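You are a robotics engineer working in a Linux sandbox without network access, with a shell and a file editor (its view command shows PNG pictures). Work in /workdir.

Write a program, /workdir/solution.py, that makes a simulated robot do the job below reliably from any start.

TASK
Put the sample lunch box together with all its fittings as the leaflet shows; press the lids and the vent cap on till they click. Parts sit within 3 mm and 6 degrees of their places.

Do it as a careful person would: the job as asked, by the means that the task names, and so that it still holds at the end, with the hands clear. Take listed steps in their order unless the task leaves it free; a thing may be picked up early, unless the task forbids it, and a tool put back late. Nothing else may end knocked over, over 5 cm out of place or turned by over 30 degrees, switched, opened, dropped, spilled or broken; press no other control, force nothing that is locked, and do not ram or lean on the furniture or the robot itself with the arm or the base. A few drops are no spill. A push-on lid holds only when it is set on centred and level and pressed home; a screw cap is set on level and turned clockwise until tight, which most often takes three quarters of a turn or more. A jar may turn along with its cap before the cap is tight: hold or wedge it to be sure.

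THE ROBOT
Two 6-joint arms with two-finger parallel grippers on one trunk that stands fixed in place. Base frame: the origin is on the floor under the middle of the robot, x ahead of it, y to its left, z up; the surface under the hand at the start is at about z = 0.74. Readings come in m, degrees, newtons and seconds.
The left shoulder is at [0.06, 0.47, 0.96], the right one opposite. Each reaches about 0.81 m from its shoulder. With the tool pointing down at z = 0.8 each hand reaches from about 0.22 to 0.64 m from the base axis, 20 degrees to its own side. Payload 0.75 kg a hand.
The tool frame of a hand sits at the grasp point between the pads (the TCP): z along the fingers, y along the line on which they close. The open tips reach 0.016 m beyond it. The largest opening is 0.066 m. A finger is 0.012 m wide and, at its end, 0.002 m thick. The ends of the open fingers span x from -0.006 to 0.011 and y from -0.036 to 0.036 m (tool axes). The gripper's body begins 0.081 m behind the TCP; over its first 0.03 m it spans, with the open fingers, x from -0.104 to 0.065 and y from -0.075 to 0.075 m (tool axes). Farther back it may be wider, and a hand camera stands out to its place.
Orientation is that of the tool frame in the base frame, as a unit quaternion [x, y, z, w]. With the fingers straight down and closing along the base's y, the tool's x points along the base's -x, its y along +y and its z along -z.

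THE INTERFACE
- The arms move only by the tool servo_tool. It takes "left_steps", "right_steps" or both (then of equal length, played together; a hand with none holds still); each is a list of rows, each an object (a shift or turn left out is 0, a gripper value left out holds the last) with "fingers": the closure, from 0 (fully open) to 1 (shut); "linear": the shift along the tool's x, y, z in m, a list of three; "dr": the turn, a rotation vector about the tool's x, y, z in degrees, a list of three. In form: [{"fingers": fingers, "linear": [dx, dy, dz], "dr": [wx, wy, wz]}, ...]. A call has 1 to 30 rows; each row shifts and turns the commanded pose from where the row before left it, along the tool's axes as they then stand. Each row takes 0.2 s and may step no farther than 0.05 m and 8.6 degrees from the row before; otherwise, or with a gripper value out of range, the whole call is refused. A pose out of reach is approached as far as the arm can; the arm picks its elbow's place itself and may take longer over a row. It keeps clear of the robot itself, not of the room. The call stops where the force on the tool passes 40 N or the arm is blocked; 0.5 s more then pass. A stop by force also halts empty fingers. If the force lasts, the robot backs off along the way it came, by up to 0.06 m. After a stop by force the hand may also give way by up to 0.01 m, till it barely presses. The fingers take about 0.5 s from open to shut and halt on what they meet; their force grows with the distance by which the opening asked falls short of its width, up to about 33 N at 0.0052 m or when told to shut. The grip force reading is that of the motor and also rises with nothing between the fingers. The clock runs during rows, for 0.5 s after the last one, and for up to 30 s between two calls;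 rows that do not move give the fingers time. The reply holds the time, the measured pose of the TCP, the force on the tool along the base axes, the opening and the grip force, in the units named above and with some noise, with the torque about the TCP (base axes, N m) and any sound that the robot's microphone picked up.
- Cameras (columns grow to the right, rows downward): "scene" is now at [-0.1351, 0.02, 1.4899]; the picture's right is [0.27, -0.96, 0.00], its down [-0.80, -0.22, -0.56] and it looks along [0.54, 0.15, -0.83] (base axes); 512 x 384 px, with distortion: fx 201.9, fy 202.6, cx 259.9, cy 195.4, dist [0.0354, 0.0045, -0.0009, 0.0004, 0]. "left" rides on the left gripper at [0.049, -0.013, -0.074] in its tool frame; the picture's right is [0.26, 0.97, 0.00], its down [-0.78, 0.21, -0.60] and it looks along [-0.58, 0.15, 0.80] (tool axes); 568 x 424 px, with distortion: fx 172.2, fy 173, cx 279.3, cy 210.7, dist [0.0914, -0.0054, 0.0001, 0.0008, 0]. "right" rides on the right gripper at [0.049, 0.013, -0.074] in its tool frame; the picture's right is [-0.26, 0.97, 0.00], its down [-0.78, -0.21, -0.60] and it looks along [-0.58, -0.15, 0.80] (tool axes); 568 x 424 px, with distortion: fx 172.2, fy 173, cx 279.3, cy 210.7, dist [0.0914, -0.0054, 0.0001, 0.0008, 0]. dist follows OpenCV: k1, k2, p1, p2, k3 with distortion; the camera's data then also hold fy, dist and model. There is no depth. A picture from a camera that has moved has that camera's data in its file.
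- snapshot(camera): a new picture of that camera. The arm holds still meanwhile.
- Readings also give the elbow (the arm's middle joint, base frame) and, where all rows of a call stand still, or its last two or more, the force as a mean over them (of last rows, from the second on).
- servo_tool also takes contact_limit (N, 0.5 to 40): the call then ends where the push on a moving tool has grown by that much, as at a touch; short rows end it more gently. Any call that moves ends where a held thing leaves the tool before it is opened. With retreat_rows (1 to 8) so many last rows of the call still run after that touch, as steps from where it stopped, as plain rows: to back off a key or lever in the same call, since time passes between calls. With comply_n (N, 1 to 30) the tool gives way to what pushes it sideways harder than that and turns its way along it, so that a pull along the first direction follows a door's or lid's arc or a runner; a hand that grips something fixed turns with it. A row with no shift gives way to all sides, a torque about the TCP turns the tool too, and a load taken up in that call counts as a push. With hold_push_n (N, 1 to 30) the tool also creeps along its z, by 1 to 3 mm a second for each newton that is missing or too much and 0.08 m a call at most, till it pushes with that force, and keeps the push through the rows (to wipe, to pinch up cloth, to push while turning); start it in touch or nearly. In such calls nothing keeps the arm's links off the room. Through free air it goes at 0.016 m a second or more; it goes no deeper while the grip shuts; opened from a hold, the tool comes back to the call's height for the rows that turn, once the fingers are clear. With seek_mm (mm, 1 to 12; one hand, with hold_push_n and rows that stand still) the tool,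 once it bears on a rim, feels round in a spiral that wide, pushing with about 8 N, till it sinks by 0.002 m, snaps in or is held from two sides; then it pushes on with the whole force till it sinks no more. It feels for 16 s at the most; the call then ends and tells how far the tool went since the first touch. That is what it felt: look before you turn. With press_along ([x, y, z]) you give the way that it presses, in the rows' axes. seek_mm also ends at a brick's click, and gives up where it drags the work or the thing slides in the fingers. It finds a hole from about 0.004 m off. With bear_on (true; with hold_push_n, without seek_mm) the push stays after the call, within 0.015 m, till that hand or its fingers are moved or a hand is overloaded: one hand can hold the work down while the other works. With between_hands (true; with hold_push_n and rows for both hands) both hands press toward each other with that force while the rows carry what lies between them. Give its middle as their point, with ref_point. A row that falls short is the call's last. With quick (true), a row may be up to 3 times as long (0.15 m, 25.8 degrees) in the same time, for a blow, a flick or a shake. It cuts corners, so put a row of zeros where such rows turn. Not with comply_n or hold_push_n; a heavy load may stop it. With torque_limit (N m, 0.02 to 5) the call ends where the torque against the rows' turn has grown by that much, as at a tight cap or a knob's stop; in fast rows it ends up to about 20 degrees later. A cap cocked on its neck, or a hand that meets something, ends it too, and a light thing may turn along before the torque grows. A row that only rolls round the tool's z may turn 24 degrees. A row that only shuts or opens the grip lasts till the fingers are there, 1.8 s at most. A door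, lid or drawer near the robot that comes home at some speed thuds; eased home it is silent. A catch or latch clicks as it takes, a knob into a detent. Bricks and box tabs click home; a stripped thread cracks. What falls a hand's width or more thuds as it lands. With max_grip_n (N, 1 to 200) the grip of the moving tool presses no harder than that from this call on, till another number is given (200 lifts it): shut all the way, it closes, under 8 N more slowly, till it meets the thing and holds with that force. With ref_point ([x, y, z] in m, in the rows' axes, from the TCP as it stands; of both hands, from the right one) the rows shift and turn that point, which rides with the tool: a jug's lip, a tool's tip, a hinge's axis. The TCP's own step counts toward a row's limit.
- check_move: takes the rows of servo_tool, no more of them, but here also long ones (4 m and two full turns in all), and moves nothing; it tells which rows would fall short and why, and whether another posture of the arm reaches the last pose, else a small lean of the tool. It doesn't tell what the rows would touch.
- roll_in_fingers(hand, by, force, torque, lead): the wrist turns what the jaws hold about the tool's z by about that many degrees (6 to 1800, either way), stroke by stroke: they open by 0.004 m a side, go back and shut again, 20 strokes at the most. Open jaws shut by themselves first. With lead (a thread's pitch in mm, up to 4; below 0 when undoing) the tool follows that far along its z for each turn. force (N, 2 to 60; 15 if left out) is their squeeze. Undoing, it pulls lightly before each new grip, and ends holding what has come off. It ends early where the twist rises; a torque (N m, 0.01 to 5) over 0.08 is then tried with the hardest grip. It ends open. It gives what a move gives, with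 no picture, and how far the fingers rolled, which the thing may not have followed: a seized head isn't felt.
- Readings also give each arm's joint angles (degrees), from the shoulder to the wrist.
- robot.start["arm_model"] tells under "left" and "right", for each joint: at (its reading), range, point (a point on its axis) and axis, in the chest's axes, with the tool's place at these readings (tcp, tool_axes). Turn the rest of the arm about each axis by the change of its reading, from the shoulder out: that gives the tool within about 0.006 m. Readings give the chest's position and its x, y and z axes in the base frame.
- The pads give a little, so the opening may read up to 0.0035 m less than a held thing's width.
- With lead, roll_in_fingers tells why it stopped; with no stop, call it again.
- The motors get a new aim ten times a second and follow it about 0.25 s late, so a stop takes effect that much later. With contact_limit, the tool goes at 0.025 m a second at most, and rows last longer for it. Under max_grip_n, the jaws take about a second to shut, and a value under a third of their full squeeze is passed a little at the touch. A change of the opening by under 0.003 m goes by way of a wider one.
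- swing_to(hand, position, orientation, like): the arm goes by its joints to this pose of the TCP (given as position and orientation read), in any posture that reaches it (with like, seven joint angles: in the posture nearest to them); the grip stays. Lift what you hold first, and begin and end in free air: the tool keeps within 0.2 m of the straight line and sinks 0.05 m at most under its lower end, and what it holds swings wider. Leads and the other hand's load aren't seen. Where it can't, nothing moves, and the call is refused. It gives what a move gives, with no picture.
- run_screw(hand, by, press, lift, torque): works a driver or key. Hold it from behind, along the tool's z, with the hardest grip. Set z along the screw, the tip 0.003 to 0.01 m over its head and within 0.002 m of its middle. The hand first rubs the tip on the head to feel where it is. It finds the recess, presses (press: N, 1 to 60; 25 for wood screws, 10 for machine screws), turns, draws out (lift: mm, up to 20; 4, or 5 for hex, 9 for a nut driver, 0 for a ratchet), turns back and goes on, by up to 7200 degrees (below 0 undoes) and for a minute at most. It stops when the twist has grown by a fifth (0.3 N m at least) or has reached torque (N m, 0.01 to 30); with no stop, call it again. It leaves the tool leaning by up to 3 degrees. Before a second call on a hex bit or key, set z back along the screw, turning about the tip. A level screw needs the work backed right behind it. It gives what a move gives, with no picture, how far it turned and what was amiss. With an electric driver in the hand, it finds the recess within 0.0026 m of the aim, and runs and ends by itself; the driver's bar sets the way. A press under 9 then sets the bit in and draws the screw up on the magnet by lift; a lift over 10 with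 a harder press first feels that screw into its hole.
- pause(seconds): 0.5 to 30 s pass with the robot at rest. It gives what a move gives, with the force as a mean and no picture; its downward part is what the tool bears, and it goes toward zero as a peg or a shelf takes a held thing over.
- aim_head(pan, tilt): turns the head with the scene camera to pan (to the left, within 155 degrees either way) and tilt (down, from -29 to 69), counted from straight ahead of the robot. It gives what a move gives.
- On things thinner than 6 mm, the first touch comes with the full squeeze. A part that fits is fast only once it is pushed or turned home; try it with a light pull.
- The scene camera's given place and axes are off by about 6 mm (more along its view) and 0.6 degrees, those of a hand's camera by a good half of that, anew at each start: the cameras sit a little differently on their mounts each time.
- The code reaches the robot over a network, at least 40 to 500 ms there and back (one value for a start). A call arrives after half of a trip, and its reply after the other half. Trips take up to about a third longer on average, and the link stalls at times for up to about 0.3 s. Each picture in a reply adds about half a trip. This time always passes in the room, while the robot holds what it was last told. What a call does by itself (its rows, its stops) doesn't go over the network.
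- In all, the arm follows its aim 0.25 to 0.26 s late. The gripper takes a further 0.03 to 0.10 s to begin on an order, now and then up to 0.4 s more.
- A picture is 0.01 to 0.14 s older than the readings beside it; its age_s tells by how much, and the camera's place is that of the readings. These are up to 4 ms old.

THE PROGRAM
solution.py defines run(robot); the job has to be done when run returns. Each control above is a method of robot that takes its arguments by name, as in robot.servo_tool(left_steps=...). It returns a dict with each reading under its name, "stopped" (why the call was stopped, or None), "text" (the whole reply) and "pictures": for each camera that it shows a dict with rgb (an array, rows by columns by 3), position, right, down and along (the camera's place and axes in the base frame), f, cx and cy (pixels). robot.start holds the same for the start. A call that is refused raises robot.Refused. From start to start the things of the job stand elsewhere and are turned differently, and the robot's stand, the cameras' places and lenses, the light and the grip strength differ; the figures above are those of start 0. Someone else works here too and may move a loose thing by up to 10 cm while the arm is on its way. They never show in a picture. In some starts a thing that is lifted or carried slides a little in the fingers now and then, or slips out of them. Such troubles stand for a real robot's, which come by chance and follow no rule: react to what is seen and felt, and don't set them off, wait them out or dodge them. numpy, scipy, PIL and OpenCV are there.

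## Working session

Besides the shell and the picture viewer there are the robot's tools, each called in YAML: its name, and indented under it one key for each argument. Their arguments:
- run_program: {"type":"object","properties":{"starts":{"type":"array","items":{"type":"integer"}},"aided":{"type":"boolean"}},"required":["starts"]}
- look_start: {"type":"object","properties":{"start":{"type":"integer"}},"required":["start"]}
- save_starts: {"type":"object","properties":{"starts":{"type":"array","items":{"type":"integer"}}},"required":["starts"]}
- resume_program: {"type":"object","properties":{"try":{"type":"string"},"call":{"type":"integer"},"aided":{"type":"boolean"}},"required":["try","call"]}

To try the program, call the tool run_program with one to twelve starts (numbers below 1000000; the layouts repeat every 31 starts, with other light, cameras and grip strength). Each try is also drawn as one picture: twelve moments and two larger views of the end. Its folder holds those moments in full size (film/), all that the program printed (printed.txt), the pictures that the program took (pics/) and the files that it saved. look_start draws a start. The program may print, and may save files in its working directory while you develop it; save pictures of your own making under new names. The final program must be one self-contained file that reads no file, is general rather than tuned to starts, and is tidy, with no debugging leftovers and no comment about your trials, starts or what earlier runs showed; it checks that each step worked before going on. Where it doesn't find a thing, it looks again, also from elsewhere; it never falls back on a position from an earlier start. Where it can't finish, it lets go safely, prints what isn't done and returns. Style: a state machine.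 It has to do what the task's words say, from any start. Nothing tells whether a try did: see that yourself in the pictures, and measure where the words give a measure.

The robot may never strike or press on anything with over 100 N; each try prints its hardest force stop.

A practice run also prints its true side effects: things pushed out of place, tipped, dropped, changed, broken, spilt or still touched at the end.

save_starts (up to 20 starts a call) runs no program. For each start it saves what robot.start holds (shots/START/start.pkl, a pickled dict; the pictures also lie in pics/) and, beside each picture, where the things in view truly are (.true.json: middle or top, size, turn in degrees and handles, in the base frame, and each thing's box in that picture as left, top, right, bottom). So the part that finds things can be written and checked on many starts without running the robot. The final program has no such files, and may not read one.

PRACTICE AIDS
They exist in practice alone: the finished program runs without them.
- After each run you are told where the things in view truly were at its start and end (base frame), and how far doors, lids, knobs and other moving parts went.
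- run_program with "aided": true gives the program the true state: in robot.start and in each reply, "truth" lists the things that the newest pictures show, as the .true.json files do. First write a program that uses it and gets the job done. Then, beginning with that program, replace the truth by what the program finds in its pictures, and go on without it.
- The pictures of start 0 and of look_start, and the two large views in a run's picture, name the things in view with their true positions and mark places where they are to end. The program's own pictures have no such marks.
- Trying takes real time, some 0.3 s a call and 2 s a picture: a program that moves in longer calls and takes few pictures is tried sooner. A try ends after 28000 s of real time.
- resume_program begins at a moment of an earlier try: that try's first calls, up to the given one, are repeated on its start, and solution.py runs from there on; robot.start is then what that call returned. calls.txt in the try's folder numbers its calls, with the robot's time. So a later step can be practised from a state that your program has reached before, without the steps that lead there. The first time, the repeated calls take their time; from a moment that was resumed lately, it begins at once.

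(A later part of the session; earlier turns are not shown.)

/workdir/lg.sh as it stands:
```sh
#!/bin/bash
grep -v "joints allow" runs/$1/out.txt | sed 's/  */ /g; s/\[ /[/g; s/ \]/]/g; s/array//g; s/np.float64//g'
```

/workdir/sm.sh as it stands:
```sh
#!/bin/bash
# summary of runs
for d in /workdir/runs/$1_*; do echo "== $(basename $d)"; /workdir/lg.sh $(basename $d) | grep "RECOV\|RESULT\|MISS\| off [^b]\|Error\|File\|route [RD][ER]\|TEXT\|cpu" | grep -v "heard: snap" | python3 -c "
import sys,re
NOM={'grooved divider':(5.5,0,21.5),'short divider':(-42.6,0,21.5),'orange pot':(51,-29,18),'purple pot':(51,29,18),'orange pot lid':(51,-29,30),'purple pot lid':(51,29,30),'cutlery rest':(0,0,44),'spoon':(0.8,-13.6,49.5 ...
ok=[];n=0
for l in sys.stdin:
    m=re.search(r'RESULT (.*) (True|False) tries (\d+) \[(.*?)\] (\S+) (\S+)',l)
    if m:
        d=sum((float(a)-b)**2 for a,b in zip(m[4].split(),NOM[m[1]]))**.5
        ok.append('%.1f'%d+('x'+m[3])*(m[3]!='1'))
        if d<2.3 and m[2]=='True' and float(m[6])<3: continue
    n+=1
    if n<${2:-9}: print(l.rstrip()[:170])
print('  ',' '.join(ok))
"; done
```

run_program:
  starts: [0,1,10,6]
  aided: true

```text
start 0: the program ran to its end; ended at 726 s after 436 calls; force stops 0; side effects: none; picture: runs/021_start0/film.png
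truly, at the start (base frame, m): sample lunch box middle [0.48, 0.01, 0.771], turned -90.0 degrees; grooved divider middle [0.363, 0.112, 0.745], turned -169.0 degrees; short divider middle [0.37, 0.205, 0.762], turned -72.0 degrees; orange sauce pot middle [0.347, -0.156, 0.754], turned 173.0 degrees; purple sauce pot middle [0.566, -0.194, 0.754], turned 156.0 degrees; cutlery rest middle [0.593, 0.224, 0.744], turned 9.0 degrees; thick spoon middle [0.303, -0.044, 0.746], turned -94.0 degrees; thick fork middle [0.366, 0.025, 0.746], turned -93.0 degrees; orange pot lid middle [0.411, -0.24, 0.746], turned 75.0 degrees; purple pot lid middle [0.42, -0.149, 0.746], turned 71.0 degrees; lunch box lid middle [0.62, 0.01, 0.757], turned -90.0 degrees; vent cap middle [0.509, -0.168, 0.748], turned -142.0 degrees; divider holder middle [0.391, 0.212, 0.748], turned -72.0 degrees; two numeral middle [0.385, -0.317, 0.78], turned -90.0 degrees; seven numeral middle [0.385, -0.373, 0.78], turned -90.0 degrees; yuan sign middle [0.465, -0.317, 0.78], turned -90.0 degrees
truly, at the end (base frame, m): sample lunch box middle [0.485, 0.008, 0.771], turned -89.0 degrees; grooved divider middle [0.485, 0.003, 0.761], turned 1.0 degrees; orange sauce pot middle [0.457, -0.043, 0.758], turned -4.0 degrees; cutlery rest middle [0.485, 0.008, 0.783], turned -89.0 degrees; thick spoon middle [0.472, 0.008, 0.789], turned -89.0 degrees; thick fork middle [0.498, 0.007, 0.789], turned -89.0 degrees; orange pot lid middle [0.457, -0.043, 0.77], turned -13.0 degrees; purple pot lid middle [0.515, -0.042, 0.77], turned 72.0 degrees; lunch box lid middle [0.485, 0.008, 0.813], turned -89.0 degrees; vent cap middle [0.485, 0.008, 0.83], turned -40.0 degrees; seven numeral middle [0.385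, -0.373, 0.78], turned -90.0 degrees; numeral rail middle [0.35, -0.56, 0.758], turned -90.0 degrees; two numeral middle [0.385, -0.317, 0.78], turned -90.0 degrees; nine numeral middle [0.465, -0.373, 0.78], turned -90.0 degrees; yellow pane middle [0.531, 0.555, 0.811], turned -90.0 degrees; lantern roof middle [0.405, 0.61, 0.775], turned -90.0 degrees
The lunch box is put together.

start 1: the program ran to its end; ended at 1157 s after 612 calls; force stops 2, the hardest at 49 N; side effects: none; picture: runs/021_start1/film.png
truly, at the start (base frame, m): sample lunch box middle [0.48, 0.11, 0.771], turned -90.0 degrees; grooved divider middle [0.444, 0.304, 0.744], turned 44.0 degrees; short divider middle [0.308, 0.286, 0.762], turned -90.0 degrees; orange sauce pot middle [0.371, -0.021, 0.754], turned 108.0 degrees; purple sauce pot middle [0.319, -0.165, 0.754], turned 63.0 degrees; cutlery rest middle [0.612, 0.315, 0.744], turned 127.0 degrees; thick spoon middle [0.335, 0.124, 0.746], turned 90.0 degrees; thick fork middle [0.572, -0.125, 0.746], turned 25.0 degrees; orange pot lid middle [0.407, -0.09, 0.746], turned -29.0 degrees; purple pot lid middle [0.538, -0.032, 0.746], turned 105.0 degrees; lunch box lid middle [0.62, 0.11, 0.757], turned -90.0 degrees; vent cap middle [0.462, -0.026, 0.748], turned -77.0 degrees; two numeral middle [0.385, -0.217, 0.78], turned -90.0 degrees; yuan sign middle [0.465, -0.217, 0.78], turned -90.0 degrees; seven numeral middle [0.385, -0.273, 0.78], turned -90.0 degrees; nine numeral middle [0.465, -0.273, 0.78], turned -90.0 degrees
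truly, at the end (base frame, m): sample lunch box middle [0.487, 0.111, 0.771], turned -88.0 degrees; grooved divider middle [0.486, 0.105, 0.761], turned 2.0 degrees; cutlery rest middle [0.486, 0.11, 0.783], turned 92.0 degrees; thick spoon middle [0.472, 0.11, 0.789], turned -88.0 degrees; thick fork middle [0.5, 0.111, 0.789], turned -88.0 degrees; orange pot lid middle [0.46, 0.058, 0.77], turned -100.0 degrees; purple pot lid middle [0.518, 0.061, 0.77], turned -102.0 degrees; lunch box lid middle [0.487, 0.111, 0.813], turned -88.0 degrees; vent cap middle [0.487, 0.111, 0.83], turned -95.0 degrees; numeral rail middle [0.35, -0.46, 0.758], turned -90.0 degrees; price stand base middle [0.475, -0.46, 0.751], turned -90.0 degrees; seven numeral middle [0.385, -0.273, 0.78], turned -90.0 degrees; divider holder middle [0.328, 0.286, 0.748], turned -90.0 degrees; nine numeral middle [0.465, -0.273, 0.78], turned -90.0 degrees; yellow pane middle [0.532, 0.655, 0.811], turned -90.0 degrees; two numeral middle [0.385, -0.217, 0.78], turned -90.0 degrees
The lunch box is put together.

start 10: the program ran to its end; ended at 843 s after 517 calls; force stops 0; side effects: none; picture: runs/021_start10/film.png
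truly, at the start (base frame, m): sample lunch box middle [0.43, 0.01, 0.771], turned -90.0 degrees; grooved divider middle [0.36, 0.273, 0.744], turned 147.0 degrees; short divider middle [0.265, 0.202, 0.762], turned -90.0 degrees; orange sauce pot middle [0.327, -0.227, 0.754], turned 76.0 degrees; purple sauce pot middle [0.567, -0.146, 0.754], turned 19.0 degrees; cutlery rest middle [0.539, 0.248, 0.744], turned -78.0 degrees; thick spoon middle [0.249, -0.016, 0.746], turned -89.0 degrees; thick fork middle [0.315, -0.006, 0.746], turned -88.0 degrees; orange pot lid middle [0.32, -0.149, 0.746], turned 73.0 degrees; purple pot lid middle [0.574, -0.258, 0.746], turned -53.0 degrees; lunch box lid middle [0.57, 0.01, 0.757], turned -90.0 degrees; vent cap middle [0.437, -0.146, 0.748], turned -14.0 degrees; nine numeral middle [0.415, -0.373, 0.78], turned -90.0 degrees; yuan sign middle [0.415, -0.317, 0.78], turned -90.0 degrees; seven numeral middle [0.335, -0.373, 0.78], turned -90.0 degrees; two numeral middle [0.335, -0.317, 0.78], turned -90.0 degrees
truly, at the end (base frame, m): sample lunch box middle [0.438, 0.004, 0.771], turned -98.0 degrees; grooved divider middle [0.438, -0.001, 0.761], turned -8.0 degrees; orange sauce pot middle [0.402, -0.042, 0.758], turned 97.0 degrees; cutlery rest middle [0.438, 0.003, 0.783], turned -98.0 degrees; thick spoon middle [0.425, 0.007, 0.789], turned -98.0 degrees; thick fork middle [0.452, 0.003, 0.789], turned -98.0 degrees; orange pot lid middle [0.402, -0.042, 0.77], turned -113.0 degrees; purple pot lid middle [0.46, -0.051, 0.77], turned -61.0 degrees; lunch box lid middle [0.438, 0.004, 0.813], turned -98.0 degrees; vent cap middle [0.438, 0.004, 0.83], turned -92.0 degrees; seven numeral middle [0.335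, -0.373, 0.78], turned -90.0 degrees; yellow pane middle [0.482, 0.555, 0.811], turned -90.0 degrees; nine numeral middle [0.415, -0.373, 0.78], turned -90.0 degrees; numeral rail middle [0.3, -0.56, 0.758], turned -90.0 degrees; two numeral middle [0.335, -0.317, 0.78], turned -90.0 degrees; yellow pane middle [0.523, 0.555, 0.811], turned -90.0 degrees
The lunch box is put together.

start 6: the program ran to its end; ended at 804 s after 443 calls; force stops 0; side effects: none; picture: runs/021_start6/film.png
truly, at the start (base frame, m): sample lunch box middle [0.418, 0.033, 0.771], turned -88.0 degrees; grooved divider middle [0.222, 0.18, 0.744], turned -83.0 degrees; short divider middle [0.288, 0.25, 0.762], turned -90.0 degrees; orange sauce pot middle [0.336, -0.143, 0.754], turned -75.0 degrees; purple sauce pot middle [0.501, -0.17, 0.754], turned 141.0 degrees; cutlery rest middle [0.526, 0.29, 0.744], turned 122.0 degrees; thick spoon middle [0.273, 0.06, 0.746], turned -90.0 degrees; thick fork middle [0.315, -0.03, 0.746], turned -86.0 degrees; orange pot lid middle [0.536, -0.072, 0.746], turned 2.0 degrees; purple pot lid middle [0.249, -0.062, 0.746], turned 6.0 degrees; lunch box lid middle [0.567, 0.083, 0.757], turned -90.0 degrees; vent cap middle [0.277, -0.144, 0.748], turned 74.0 degrees; two numeral middle [0.335, -0.267, 0.78], turned -90.0 degrees; yuan sign middle [0.415, -0.267, 0.78], turned -90.0 degrees; seven numeral middle [0.335, -0.323, 0.78], turned -90.0 degrees; nine numeral middle [0.415, -0.323, 0.78], turned -90.0 degrees
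truly, at the end (base frame, m): sample lunch box middle [0.426, 0.026, 0.771], turned -88.0 degrees; grooved divider middle [0.426, 0.021, 0.761], turned 2.0 degrees; orange sauce pot middle [0.398, -0.025, 0.758], turned 105.0 degrees; cutlery rest middle [0.427, 0.025, 0.783], turned 92.0 degrees; thick spoon middle [0.412, 0.023, 0.789], turned -89.0 degrees; thick fork middle [0.442, 0.025, 0.789], turned -88.0 degrees; orange pot lid middle [0.398, -0.025, 0.77], turned -16.0 degrees; purple pot lid middle [0.457, -0.024, 0.77], turned -152.0 degrees; lunch box lid middle [0.426, 0.026, 0.813], turned -88.0 degrees; vent cap middle [0.426, 0.026, 0.83], turned -17.0 degrees; numeral rail middle [0.3, -0.51, 0.758], turned -90.0 degrees; seven numeral middle [0.335, -0.323, 0.78], turned -90.0 degrees; yellow pane middle [0.482, 0.605, 0.811], turned -90.0 degrees; nine numeral middle [0.415, -0.323, 0.78], turned -90.0 degrees; price stand base middle [0.425, -0.51, 0.751], turned -90.0 degrees; yellow pane middle [0.523, 0.605, 0.811], turned -90.0 degrees
The lunch box is put together.
```

```bash
cd /workdir && ./sm.sh 021 12
```

```text
== 021_start0
109 !! MISSING numeral rack
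109 off short divider [9. -22.9 -17.9] 0.03
257 RECOVER !! the short divider is out of reach
329 RECOVER !! the orange pot is not where it was
599 route DRAG left 60.78 open 0 at [86.2 1.4 12.9] tilt 24.00 [618.8 122.3]
726 cpu 107.36
   0.7 0.6 0.0 1.0 1.5 0.5 1.7x2 1.3 0.9 0.4 1.0
== 021_start1
166 route RELAY left 92.50 open 45 at [-40. 0. 17.5] tilt 3.07 [277.5 15.]
282 TEXT stopped in row 29 (left hand): the force on the tool passed its limit at 49 N (the readings are from after the stop) (hand on the other arm); the commanded pose 
282 RECOVER !! the left arm was halted
283 TEXT left hand out of reach, approached as far as the arm can: row 2 (row 2: joint 2 at its end (1 is at the shoulder); short by 0.02 m and 7.0 degrees)
283 RECOVER !! the left arm was halted
284 TEXT stopped in row 3 (left hand): the force on the tool passed its limit at 40 N (the readings are from after the stop) (hand on the other arm); the commanded pose i
284 RECOVER !! the left arm was halted
312 TEXT heard: thud
331 RECOVER !! the grooved divider is not where it was
368 RECOVER !! the grooved divider is not where it was
420 route RELAY left 92.57 open 45 at [28. 2.8 17.5] tilt 10.24 [348.8 -0.2]
   0.7 1.5 1.2 1.5x2 1.2 1.2 1.4x2 1.2 1.0 0.4 1.0x4
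== 021_start10
197 RECOVER !! the hands can't meet at the grooved divider
682 RESULT spoon False tries 1 [1.4 -17. 49.] 1.00 0 [43. 56.]
682 RECOVER !! the spoon doesn't sit well
843 cpu 118.32
   0.8x3 0.5x10 1.0 0.4 0.1 0.7 1.0 3.5 2.0 1.9 0.4x2 1.0
== 021_start6
168 route DRAG left 184.80 open 0 at [43.5 6.1 16.5] tilt 24.00 [259.2 179.8]
581 RECOVER !! the spoon lies differently
662 RESULT fork False tries 1 [-0.5 14. 49.] 0.00 0 [43. 56.]
662 RECOVER !! the fork doesn't sit well
704 RESULT fork True tries 1 [1.3 16. 49.] 1.00 0 [43. 56.]
804 cpu 131.93
   0.7 0.8 0.8 1.2 1.0 0.9x2 1.7 1.8 1.4 2.5 0.4 1.0
```

```bash
cd /workdir && ls && wc -l src/*.py && cat mk.sh sm.sh lg.sh && cat src/a_geometry.py src/c_parts.py src/e_kinematics.py
```

```text
ba.py
ba2.py
bundle.py
cal.py
cols.py
core.py
det.py
exp
fitarm.py
fitbox.py
fitbox2.py
fitfing.py
fitfing2.py
fitshape.py
fric.py
geo.py
leaf.py
lg.sh
mk.sh
mont.py
off.py
old
pics
refit.py
reg.py
runs
shots
show.py
sm.sh
solution.py
src
start0
sub.py
t.py
t2.py
t3.py
t4.py
tab.py
up.py
v
zs.py
  107 src/a_geometry.py
  118 src/b_shapes.py
  223 src/c_parts.py
  234 src/d_vision.py
   69 src/e_kinematics.py
  151 src/f_arm.py
   54 src/g_room.py
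   47 src/h_calibration.py
  182 src/i_planning.py
   50 src/j_bench.py
  167 src/k_finding.py
  248 src/m_hands.py
  235 src/n_job.py
 1885 total
#!/bin/bash
cd /workdir; cat src/[a-y]_*.py "$@" > solution.py; python3 -c "import solution"
#!/bin/bash
# summary of runs
for d in /workdir/runs/$1_*; do echo "== $(basename $d)"; /workdir/lg.sh $(basename $d) | grep "RECOV\|RESULT\|MISS\| off [^b]\|Error\|File\|route [RD][ER]\|TEXT\|cpu" | grep -v "heard: snap" | python3 -c "
import sys,re
NOM={'grooved divider':(5.5,0,21.5),'short divider':(-42.6,0,21.5),'orange pot':(51,-29,18),'purple pot':(51,29,18),'orange pot lid':(51,-29,30),'purple pot lid':(51,29,30),'cutlery rest':(0,0,44),'spoon':(0.8,-13.6,49.5),'fork':(0.8,13.6,49.5),'box lid':(0,0,72.6),'vent cap':(0,0,89)}
ok=[];n=0
for l in sys.stdin:
    m=re.search(r'RESULT (.*) (True|False) tries (\d+) \[(.*?)\] (\S+) (\S+)',l)
    if m:
        d=sum((float(a)-b)**2 for a,b in zip(m[4].split(),NOM[m[1]]))**.5
        ok.append('%.1f'%d+('x'+m[3])*(m[3]!='1'))
        if d<2.3 and m[2]=='True' and float(m[6])<3: continue
    n+=1
    if n<${2:-9}: print(l.rstrip()[:170])
print('  ',' '.join(ok))
"; done
#!/bin/bash
grep -v "joints allow" runs/$1/out.txt | sed 's/  */ /g; s/\[ /[/g; s/ \]/]/g; s/array//g; s/np.float64//g'
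"""Puts the sample lunch box together as its leaflet shows.

Lengths are in mm and angles in degrees; a pose is a 4x4 matrix. The arms read their
poses only roughly, so each one is first calibrated with its own camera, and every grasp
and every placing is then guided by fitting the outlines of the parts to its pictures.
"""
import itertools
from collections import namedtuple
from enum import Enum

import cv2
import numpy as np
from scipy.ndimage import gaussian_filter1d
from scipy.optimize import least_squares
from scipy.spatial import ConvexHull, cKDTree
from scipy.spatial.transform import Rotation

# ---------------------------------------------------------------- geometry

TABLE = 740.0
X, Y, Z = np.eye(3)
norm = np.linalg.norm


def unit(vectors):
    vectors = np.asarray(vectors, float)
    return vectors / (norm(vectors, axis=-1, keepdims=True) + 1e-12)


def wrap(angle):
    return (angle + 180) % 360 - 180


def turn(vector):
    """The rotation matrix of a rotation vector."""
    return cv2.Rodrigues(np.radians(np.asarray(vector, float)))[0]


def turn_vector(rotation):
    return Rotation.from_matrix(rotation).as_rotvec(degrees=True)


def pose_of(rotation, position):
    pose = np.eye(4)
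    pose[:3, :3], pose[:3, 3] = rotation, position
    return pose


def shift(x=0.0, y=0.0, z=0.0):
    return pose_of(np.eye(3), (x, y, z))


def spin(axis, angle):
    return pose_of(turn(axis * angle), 0)


def inverse(pose):
    return pose_of(pose[:3, :3].T, -pose[:3, :3].T @ pose[:3, 3])


def carry(pose, points):
    return np.asarray(points, float) @ pose[:3, :3].T + pose[:3, 3]


def from_twist(twist):
    return pose_of(turn(twist[3:]), twist[:3])


def to_twist(pose):
    return np.r_[pose[:3, 3], turn_vector(pose[:3, :3])]


def apart(a, b):
    """The distance and the angle between two poses."""
    twist = to_twist(inverse(a) @ b)
    return norm(twist[:3]), norm(twist[3:])


def between(a, b, share):
    return a @ from_twist(share * to_twist(inverse(a) @ b))


def heading(vector):
    return np.degrees(np.arctan2(vector[1], vector[0]))


def angle_between(a, b):
    return np.degrees(np.arccos(np.clip((unit(a) * unit(b)).sum(-1), -1, 1)))


def on_table(x, y, yaw=0.0):
    return pose_of(turn(Z * yaw), (x, y, TABLE))


def cross_matrix(v):
    return np.array([[0, -v[2], v[1]], [v[2], 0, -v[0]], [-v[1], v[0], 0]])


def adjoint(pose):
    """Maps a small twist in the frame `pose` to the same motion in its parent frame."""
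    rotation = pose[:3, :3]
    lever = np.radians(cross_matrix(pose[:3, 3]) @ rotation)
    return np.block([[rotation, lever], [np.zeros((3, 3)), rotation]])


def spread(*sigmas):
    return np.diag(np.square(sigmas, dtype=float))


# ---------------------------------------------------------------- the hand

WIDEST, TIP = 66.0, np.array([2.9, 0, 11.5])
# Sections of a finger in the tool frame: z, both ends in x, and both faces counted from the pad.
FINGER = [(16, -1.7, 7.6, 0.0, 2.35), (-21.2, -15.1, 15.4, 3.8, 18.1), (-36, -20.4, 22, 5.25, 24.5),
          (-57.5, -28.2, 22, 7.4, 27), (-81, -28, 18, 7.4, 27)]
# The spans in x, y and z of the gripper's rail, its camera, the housing opposite and the wrist.
BODY = [((-24, 23), (-80, 80), (-100, -73)), ((23, 68), (-27, 27), (-95, -70)),
        ((-112, -30), (-25, 25), (-138, -93)), ((-45, 45), (-45, 45), (-170, -130))]


def finger_sections(side, opening):
    return np.array([[(x, side * (opening / 2 + out), z) for x, out in
                      ((back, inner), (front, inner), (front, outer), (back, outer))]
                     for z, back, front, inner, outer in FINGER])


def fingers_shape(opening):
    solids, edges = [], []
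    for side in (-1, 1):
        sections = finger_sections(side, opening)
        solids += [Solid(np.concatenate(sections[:2])), Solid(np.concatenate(sections[1:]))]
        edges += [edge(sections[0, 0], sections[3, 0], -side * Y, -X, 2.5)[1:-1],
                  edge(sections[0, 2], sections[1, 2], side * Y, X, 1.5)[1:-5],
                  edge(sections[0, 0], sections[0, 1], -side * Y, Z, 1.5)[1:-1]]
    return Shape("black", solids, edges)


def hand_points(opening):
    """Points on the surface of the fingers and of the gripper's body."""
    points = []
    for side in (-1, 1):
        sections = finger_sections(side, opening)
        rims = np.concatenate([np.linspace(a, b, count, endpoint=False)
                               for a, b, count in zip(sections, sections[1:], (9, 3, 3, 2))])
        points.append(np.linspace(rims, np.roll(rims, -1, 1), 3, endpoint=False).reshape(-1, 3))
    for spans in BODY:
        grid = np.array(list(itertools.product(*(np.linspace(a, b, (b - a) // 12 + 2) for a, b in spans))))
        points.append(grid[np.isclose(grid[..., None], spans).sum((1, 2)) >= 2])
    return np.concatenate(points)


Grasp = namedtuple("Grasp", "pose width cost")


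def pinches(point, across, inward, width, sweep=50, leans=(0,), cost=0):
    """Grasps that close along `across`, with the tips as deep as `point`, tilted in many ways."""
    grasps = []
    for side, tilt, lean in itertools.product((1, -1), range(-sweep, sweep + 1, 5), leans):
        upright = pose_of(np.c_[np.cross(side * across, inward), side * across, inward], point)
        corner = 4.5 * np.cos(np.radians(tilt)) + 4.7 * abs(np.sin(np.radians(tilt)))
        pose = upright @ shift(z=-corner) @ spin(X, lean) @ spin(Y, tilt) @ shift(*-TIP)
        grasps.append(Grasp(pose, width, cost + (tilt / 15) ** 2 + 2 * abs(lean)))
    return grasps


# ---------------------------------------------------------------- the kit

SAME = np.eye(4)
TWOFOLD = [SAME, spin(Z, 180)]
FLIPS = TWOFOLD + [shift(z=34.9) @ spin(axis, 180) for axis in (X, Y)]
ROUND = [spin(Z, angle) for angle in range(0, 360, 10)]


class Thing:
    """A thing on the table, on another thing or in a hand.

    `turns` leave it looking the same. It stands on the table or on one of the `levels` above it,
    or it has tipped over in one of the ways `tips`. It belongs at `seat` on `base`, which it begins
    to touch `lead` above that place; on its way there it passes the box's rim displaced by `entry`.
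    """

    def __init__(self, name, shape, turns=(SAME,), levels=(), tips=(), grasps=(), touches=(), base=None, seat=None,
                 lead=0.0, entry=SAME, snaps=False, bulk=None, plate=False):
        self.name, self.shape, self.bulk, self.turns = name, shape, bulk or shape, np.array(turns)
        self.lies = [SAME] + [shift(z=level) for level in levels] + [self.grounded(tip) for tip in tips]
        self.grasps, self.touches, self.plate, self.round = grasps, touches, plate, turns is ROUND
        self.base, self.seat, self.lead, self.entry, self.snaps = base, seat, lead, entry, snaps
        self.carrier = self.local = None
        self.fitted = False

    def doubt(self, sideways, yaw):
        """How far it may be from where it is thought to rest: shifts, then turns."""
        height, tilt = (0.6, 0.35) if self.pose[2, 2] > 0.999 and not self.plate else (2.5, 3)
        return sideways, sideways, height, tilt, tilt, yaw

    def attitudes(self):
        return [lie @ turned for lie in self.lies for turned in self.turns]

    def grounded(self, attitude):
        middle = carry(attitude, self.shape.middle)
        return shift(-middle[0], -middle[1], -carry(attitude, self.shape.corners)[:, 2].min()) @ attitude

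    @property
    def placed(self):
        return self.local is not None and (not isinstance(self.carrier, Thing) or self.carrier.placed)

    @property
    def pose(self):
        return self.local if self.carrier is None else self.carrier.pose @ self.local

    @pose.setter
    def pose(self, pose):
        self.local = pose if self.carrier is None else inverse(self.carrier.pose) @ pose

    def ride(self, carrier, pose):
        self.carrier = carrier
        self.pose = pose

    @property
    def middle(self):
        return carry(self.pose, self.shape.middle)

    @property
    def goal(self):
        return self.base.pose @ self.seat

    def nearest_turn(self, pose):
        """Of the poses that look like the present one, the one nearest to the given pose."""
        poses = self.pose @ self.turns
        return poses[(poses[:, :3, :3] * pose[:3, :3]).sum((1, 2)).argmax()]


def box_shape():
    half_x, half_y, top, wall = 94.65, 62.65, 61.8, 2.4
    solids = [block((-half_x, half_x), (-half_y, half_y), (1.4, 3)), block((86, 92.5), (-6, 6), (3, 38))]
    edges = []
    for side in (-1, 1):
        solids += [block((-half_x, half_x), (side * half_y, side * (half_y - wall)), (1.4, top)),
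                   block((side * half_x, side * (half_x - wall)), (-half_y, half_y), (1.4, top))]
        solids += [block((end * 87, end * 92.5), (side * 28.7, side * 31.7), (3, 51)) for end in (-1, 1)]
        for out, half, along in ((side * Y, half_y, X * (half_x - 7)), (side * X, half_x, Y * (half_y - 7))):
            for middle, first, second in ((out * half + Z * top, Z, out), (out * (half - wall) + Z * top, Z, -out),
                                          (out * half + Z * 1.4, -Z, out)):
                edges.append(edge(middle - along, middle + along, first, second, 2.0))
        seat = np.array([51, side * 29, 9])
        edges += [ring(seat, 18.5, 36, side=-1), ring(seat, 21.4, 36)]
    return Shape("green", solids, edges)


def divider_holder():
    return Thing("divider holder", Shape("wood", [block((-70, 70), (-42.5, 42.5), (0, 17))]), TWOFOLD)


def numeral_rack():
    foot = block((-100, 100), (-57.5, 57.5), (0, 17))
    rows = [block((x - 9, x + 9), (-51, 51), (17, 80)) for x in (-80, 0, 80)]
    return Thing("numeral rack", Shape("wood", [foot]), TWOFOLD, bulk=Shape("wood", [foot] + rows))


def grooved_divider(box):
    shape = Shape("white", [block((-59.4, 59.4), (-2, 2), (0, 35))]
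                  + [block((side * 2.6, side * 4.8), (2, 7), (12, 34)) for side in (-1, 1)], grazing=0)
    grasps = []
    for x in (-40, -28, -17, 17, 28, 40):
        grasps += pinches((x, 0, 24), Y, -Z, 4, cost=abs(x) / 8)
        grasps += pinches((x, -1.7, 17.5), Z, -Y, 35) + pinches((x, 4.5, 17.5), Z, Y, 35)
    return Thing("grooved divider", shape, levels=(5,), tips=(spin(X, 90), spin(X, -90)), grasps=grasps,
                 touches=[(x, y, 17.5) for x in (-45, 45) for y in (-2, 2)], base=box, seat=shift(8, 0, 4) @ spin(Z, 90),
                 lead=35, entry=spin(Z, 17), plate=True)


def short_divider(box):
    grasps = [grasp for x in (-30, -15, 0, 15, 30) for grasp in pinches((x, 0, 24), Y, -Z, 4, cost=abs(x) / 8)]
    grasps += [grasp for x in (-30, 30) for grasp in pinches((x, -1.7, 17.5), Z, -Y, 35)]
    shape = Shape("yellow", [block((-48.6, 48.6), (-2, 2), (0, 34.8))], grazing=0)
    return Thing("short divider", shape, FLIPS, levels=(5,),
                 tips=(spin(X, 90),), grasps=grasps, touches=[(x, y, 17.5) for x in (-35, 35) for y in (-2, 2)],
                 base=box, seat=shift(-42.6, 0, 4), lead=35, entry=shift(4), plate=True)


def pot(box, colour, y):
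    shape = Shape(colour, [drum((17.9, 1.5), (17.9, 28))], marks=[ring(28 * Z, 16.3, 32, side=-1)])
    return Thing(colour + " pot", shape, ROUND, grasps=pinches((0, 0, 18), Y, -Z, 36), base=box,
                 seat=shift(51, y, 4), lead=5)


def pot_lid(base):
    shape = Shape(base.shape.colour, [drum((20.4, 0.3), (20.4, 10.6), (19.3, 11.6))])
    return Thing(base.name + " lid", shape, ROUND, grasps=pinches((0, 0, 3), Y, -Z, 41), touches=[(0, 0, 11.6)],
                 base=base, seat=shift(z=20), lead=8, snaps=True)


def cutlery_rest(box):
    solids = [block((-90.6, 90.6), (-28, 28), (1, 3)), block((-73, 73), (-1.2, 1.2), (3, 9))]
    for side in (-1, 1):
        solids += [block((side * 73, side * 90.6), (-28, 28), (3, 9)), block((-73, 73), (side * 25.9, side * 28), (3, 9))]
    grasps = [grasp for x in range(-75, 76, 25) for grasp in pinches((x, 0, 1.5), Y, -Z, 56, cost=abs(x) / 8)]
    return Thing("cutlery rest", Shape("white", solids), TWOFOLD, grasps=grasps, base=box, seat=shift(z=39), lead=23)


def cutlery(name, colour, head, rest, y):
    handle = Solid([(x, side * half, z) for x in (-68.5, 10.4) for side in (-1, 1)
                    for half, z in ((4.9, 0.3), (5.95, 1.3), (5.95, 12), (4.85, 13))])
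    grasps = [grasp for x in (-50, -35, -20, -5) for grasp in pinches((x, 0, 4.6), Y, -Z, 12, leans=(-10, 0, 10), cost=abs(x + 17) / 6)]
    return Thing(name, Shape(colour, [handle] + head), grasps=grasps, base=rest, seat=shift(0, y, 4), lead=5)


def box_lid(box):
    shape = Shape("green", [block((-98.6, 98.6), (-66.7, 66.7), (0.6, 8.8)), drum((20.5, 8.8), (20.5, 26)),
                            drum((4, 26), (4, 35.1), sides=12)])
    grasps = [grasp for angle in range(0, 180, 15) for grasp in pinches((0, 0, 13), turn(Z * angle) @ Y, -Z, 41, 60)]
    return Thing("box lid", shape, TWOFOLD, grasps=grasps, touches=[(-85, 0, 8.8), (85, 0, 8.8)],
                 base=box, seat=shift(z=55), lead=7, snaps=True)


def vent_cap(lid):
    shape = Shape("red", [drum((9.85, 0.3), (9.85, 15), (8.75, 16))])
    return Thing("vent cap", shape, ROUND, grasps=pinches((0, 0, 5), Y, -Z, 20), base=lid, seat=shift(z=26), lead=9,
                 snaps=True)


def fittings(box):
    """The parts that go into and onto the box, in the leaflet's order."""
    pots = [pot(box, "orange", -29), pot(box, "purple", 29)]
    rest, lid = cutlery_rest(box), box_lid(box)
    spoon = cutlery("spoon", "blue", [loft((10.4, 5.1, 1, 11.3), (38, 4, 1, 5.5)), drum(
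        (5.7, 1), (11.35, 6), (11.35, 7), sides=20, middle=51.2, stretch=1.65)], rest, -13.6)
    fork = cutlery("fork", "pink", [loft((10.4, 5.2, 1, 11.9), (33.2, 4.2, 1, 5.2)), loft(
        (33.2, 4.2, 1, 5.2), (42.6, 10.2, 1, 5.2), (70.1, 10.2, 1, 5.2))], rest, 13.6)
    return [grooved_divider(box), short_divider(box), *pots, *map(pot_lid, pots), rest, spoon, fork, lid, vent_cap(lid)]


# ---------------------------------------------------------------- kinematics

class Linkage:
    """An arm's six joints: swivel, shoulder, elbow, forearm roll, wrist pitch and tool roll."""

    LOW = np.array([-150, -80, 31, -150, 14, -166])
    HIGH = np.array([150, 69, 155, 150, 118, 166])

    def __init__(self, model, chest):
        points = 1000 * np.array(model["point"])
        side = model["axis"][0][2]
        self.signs = np.array([side, 1, 1, side, 1, side])
        angles = self.signed(model["at"])
        self.shoulder = 1000 * np.array(chest) + points[1]
        self.upper = (turn(Z * angles[0]) @ turn(Y * angles[1])).T @ (points[3] - points[1]) * (1, 0, 1)
        self.fore = norm(points[5] - points[3])
        self.hand = norm(1000 * np.array(model["tcp"]) - points[5])

    def signed(self, readings):
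        return np.delete(readings, 2) * self.signs

    def frames(self, angles):
        """The tool's pose, and each joint's axis and a point on it."""
        rotation, rotations = np.eye(3), []
        for axis, angle in zip((Z, Y, Y, Z, Y, Z), angles):
            rotation = rotation @ turn(axis * angle)
            rotations.append(rotation)
        elbow = self.shoulder + rotations[1] @ self.upper
        wrist = elbow + rotations[2][:, 2] * self.fore
        axes = np.array([r[:, i] for r, i in zip(rotations, (2, 1, 1, 2, 1, 2))])
        points = np.array([self.shoulder, self.shoulder, elbow, wrist, wrist, wrist])
        return pose_of(rotation, wrist + rotation[:, 2] * self.hand), axes, points

    def tool(self, angles):
        return self.frames(angles)[0]

    def jacobian(self, angles):
        """The tool's shift and turn, along the base axes, for a degree of each joint."""
        tool, axes, points = self.frames(angles)
        return np.c_[np.radians(np.cross(axes, tool[:3, 3] - points)), axes].T

    def angles(self, tools):
        """The joint angles for one or many tool poses; out of reach, the elbow comes out straight."""
        x, y, z = np.moveaxis(tools[..., :3, 3] - tools[..., :3, 2] * self.hand - self.shoulder, -1, 0)
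        upper, crook = norm(self.upper), np.arctan2(self.upper[0], self.upper[2])
        stretch = (x * x + y * y + z * z - upper ** 2 - self.fore ** 2) / (2 * upper * self.fore)
        bend = np.arccos(np.clip(stretch, -1, 1))
        swivel = np.arctan2(y, x)
        slope = np.arctan2(np.hypot(x, y), z) - np.arctan2(self.fore * np.sin(bend), upper + self.fore * np.cos(bend))
        across = np.stack([-np.sin(swivel), np.cos(swivel), 0 * swivel], -1)
        along = np.cross(across, Z) * np.sin(slope + bend)[..., None] + Z * np.cos(slope + bend)[..., None]
        rest = np.stack([np.cross(across, along), across, along], -2) @ tools[..., :3, :3]
        return np.degrees(np.stack([swivel, slope - crook, bend + crook, np.arctan2(rest[..., 1, 2], rest[..., 0, 2]),
                                    np.arccos(np.clip(rest[..., 2, 2], -1, 1)),
                                    np.arctan2(rest[..., 2, 1], -rest[..., 2, 0])], -1))

    def margin(self, angles):
        """How far the nearest joint limit is."""
        return np.minimum(angles - self.LOW, self.HIGH - angles).min(-1)

    def lags(self, angles):
        """Where friction and weight leave each joint, from its command, as it falls and as it rises."""
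        tool, axes, points = self.frames(angles)
        outward = np.cross(axes[1], Z)
        shoulder, elbow = ((tool[:3, 3] + points[3]) / 2 - points[1:3]) @ outward / 1000
        return np.array([[0.31, 3.87 * shoulder, 3.5 * elbow, 0.22, 0.3, 0.3],
                         [-0.31, 0.88 * shoulder, 2.9 * elbow - 0.85, -0.22, -0.1, -0.3]])
```

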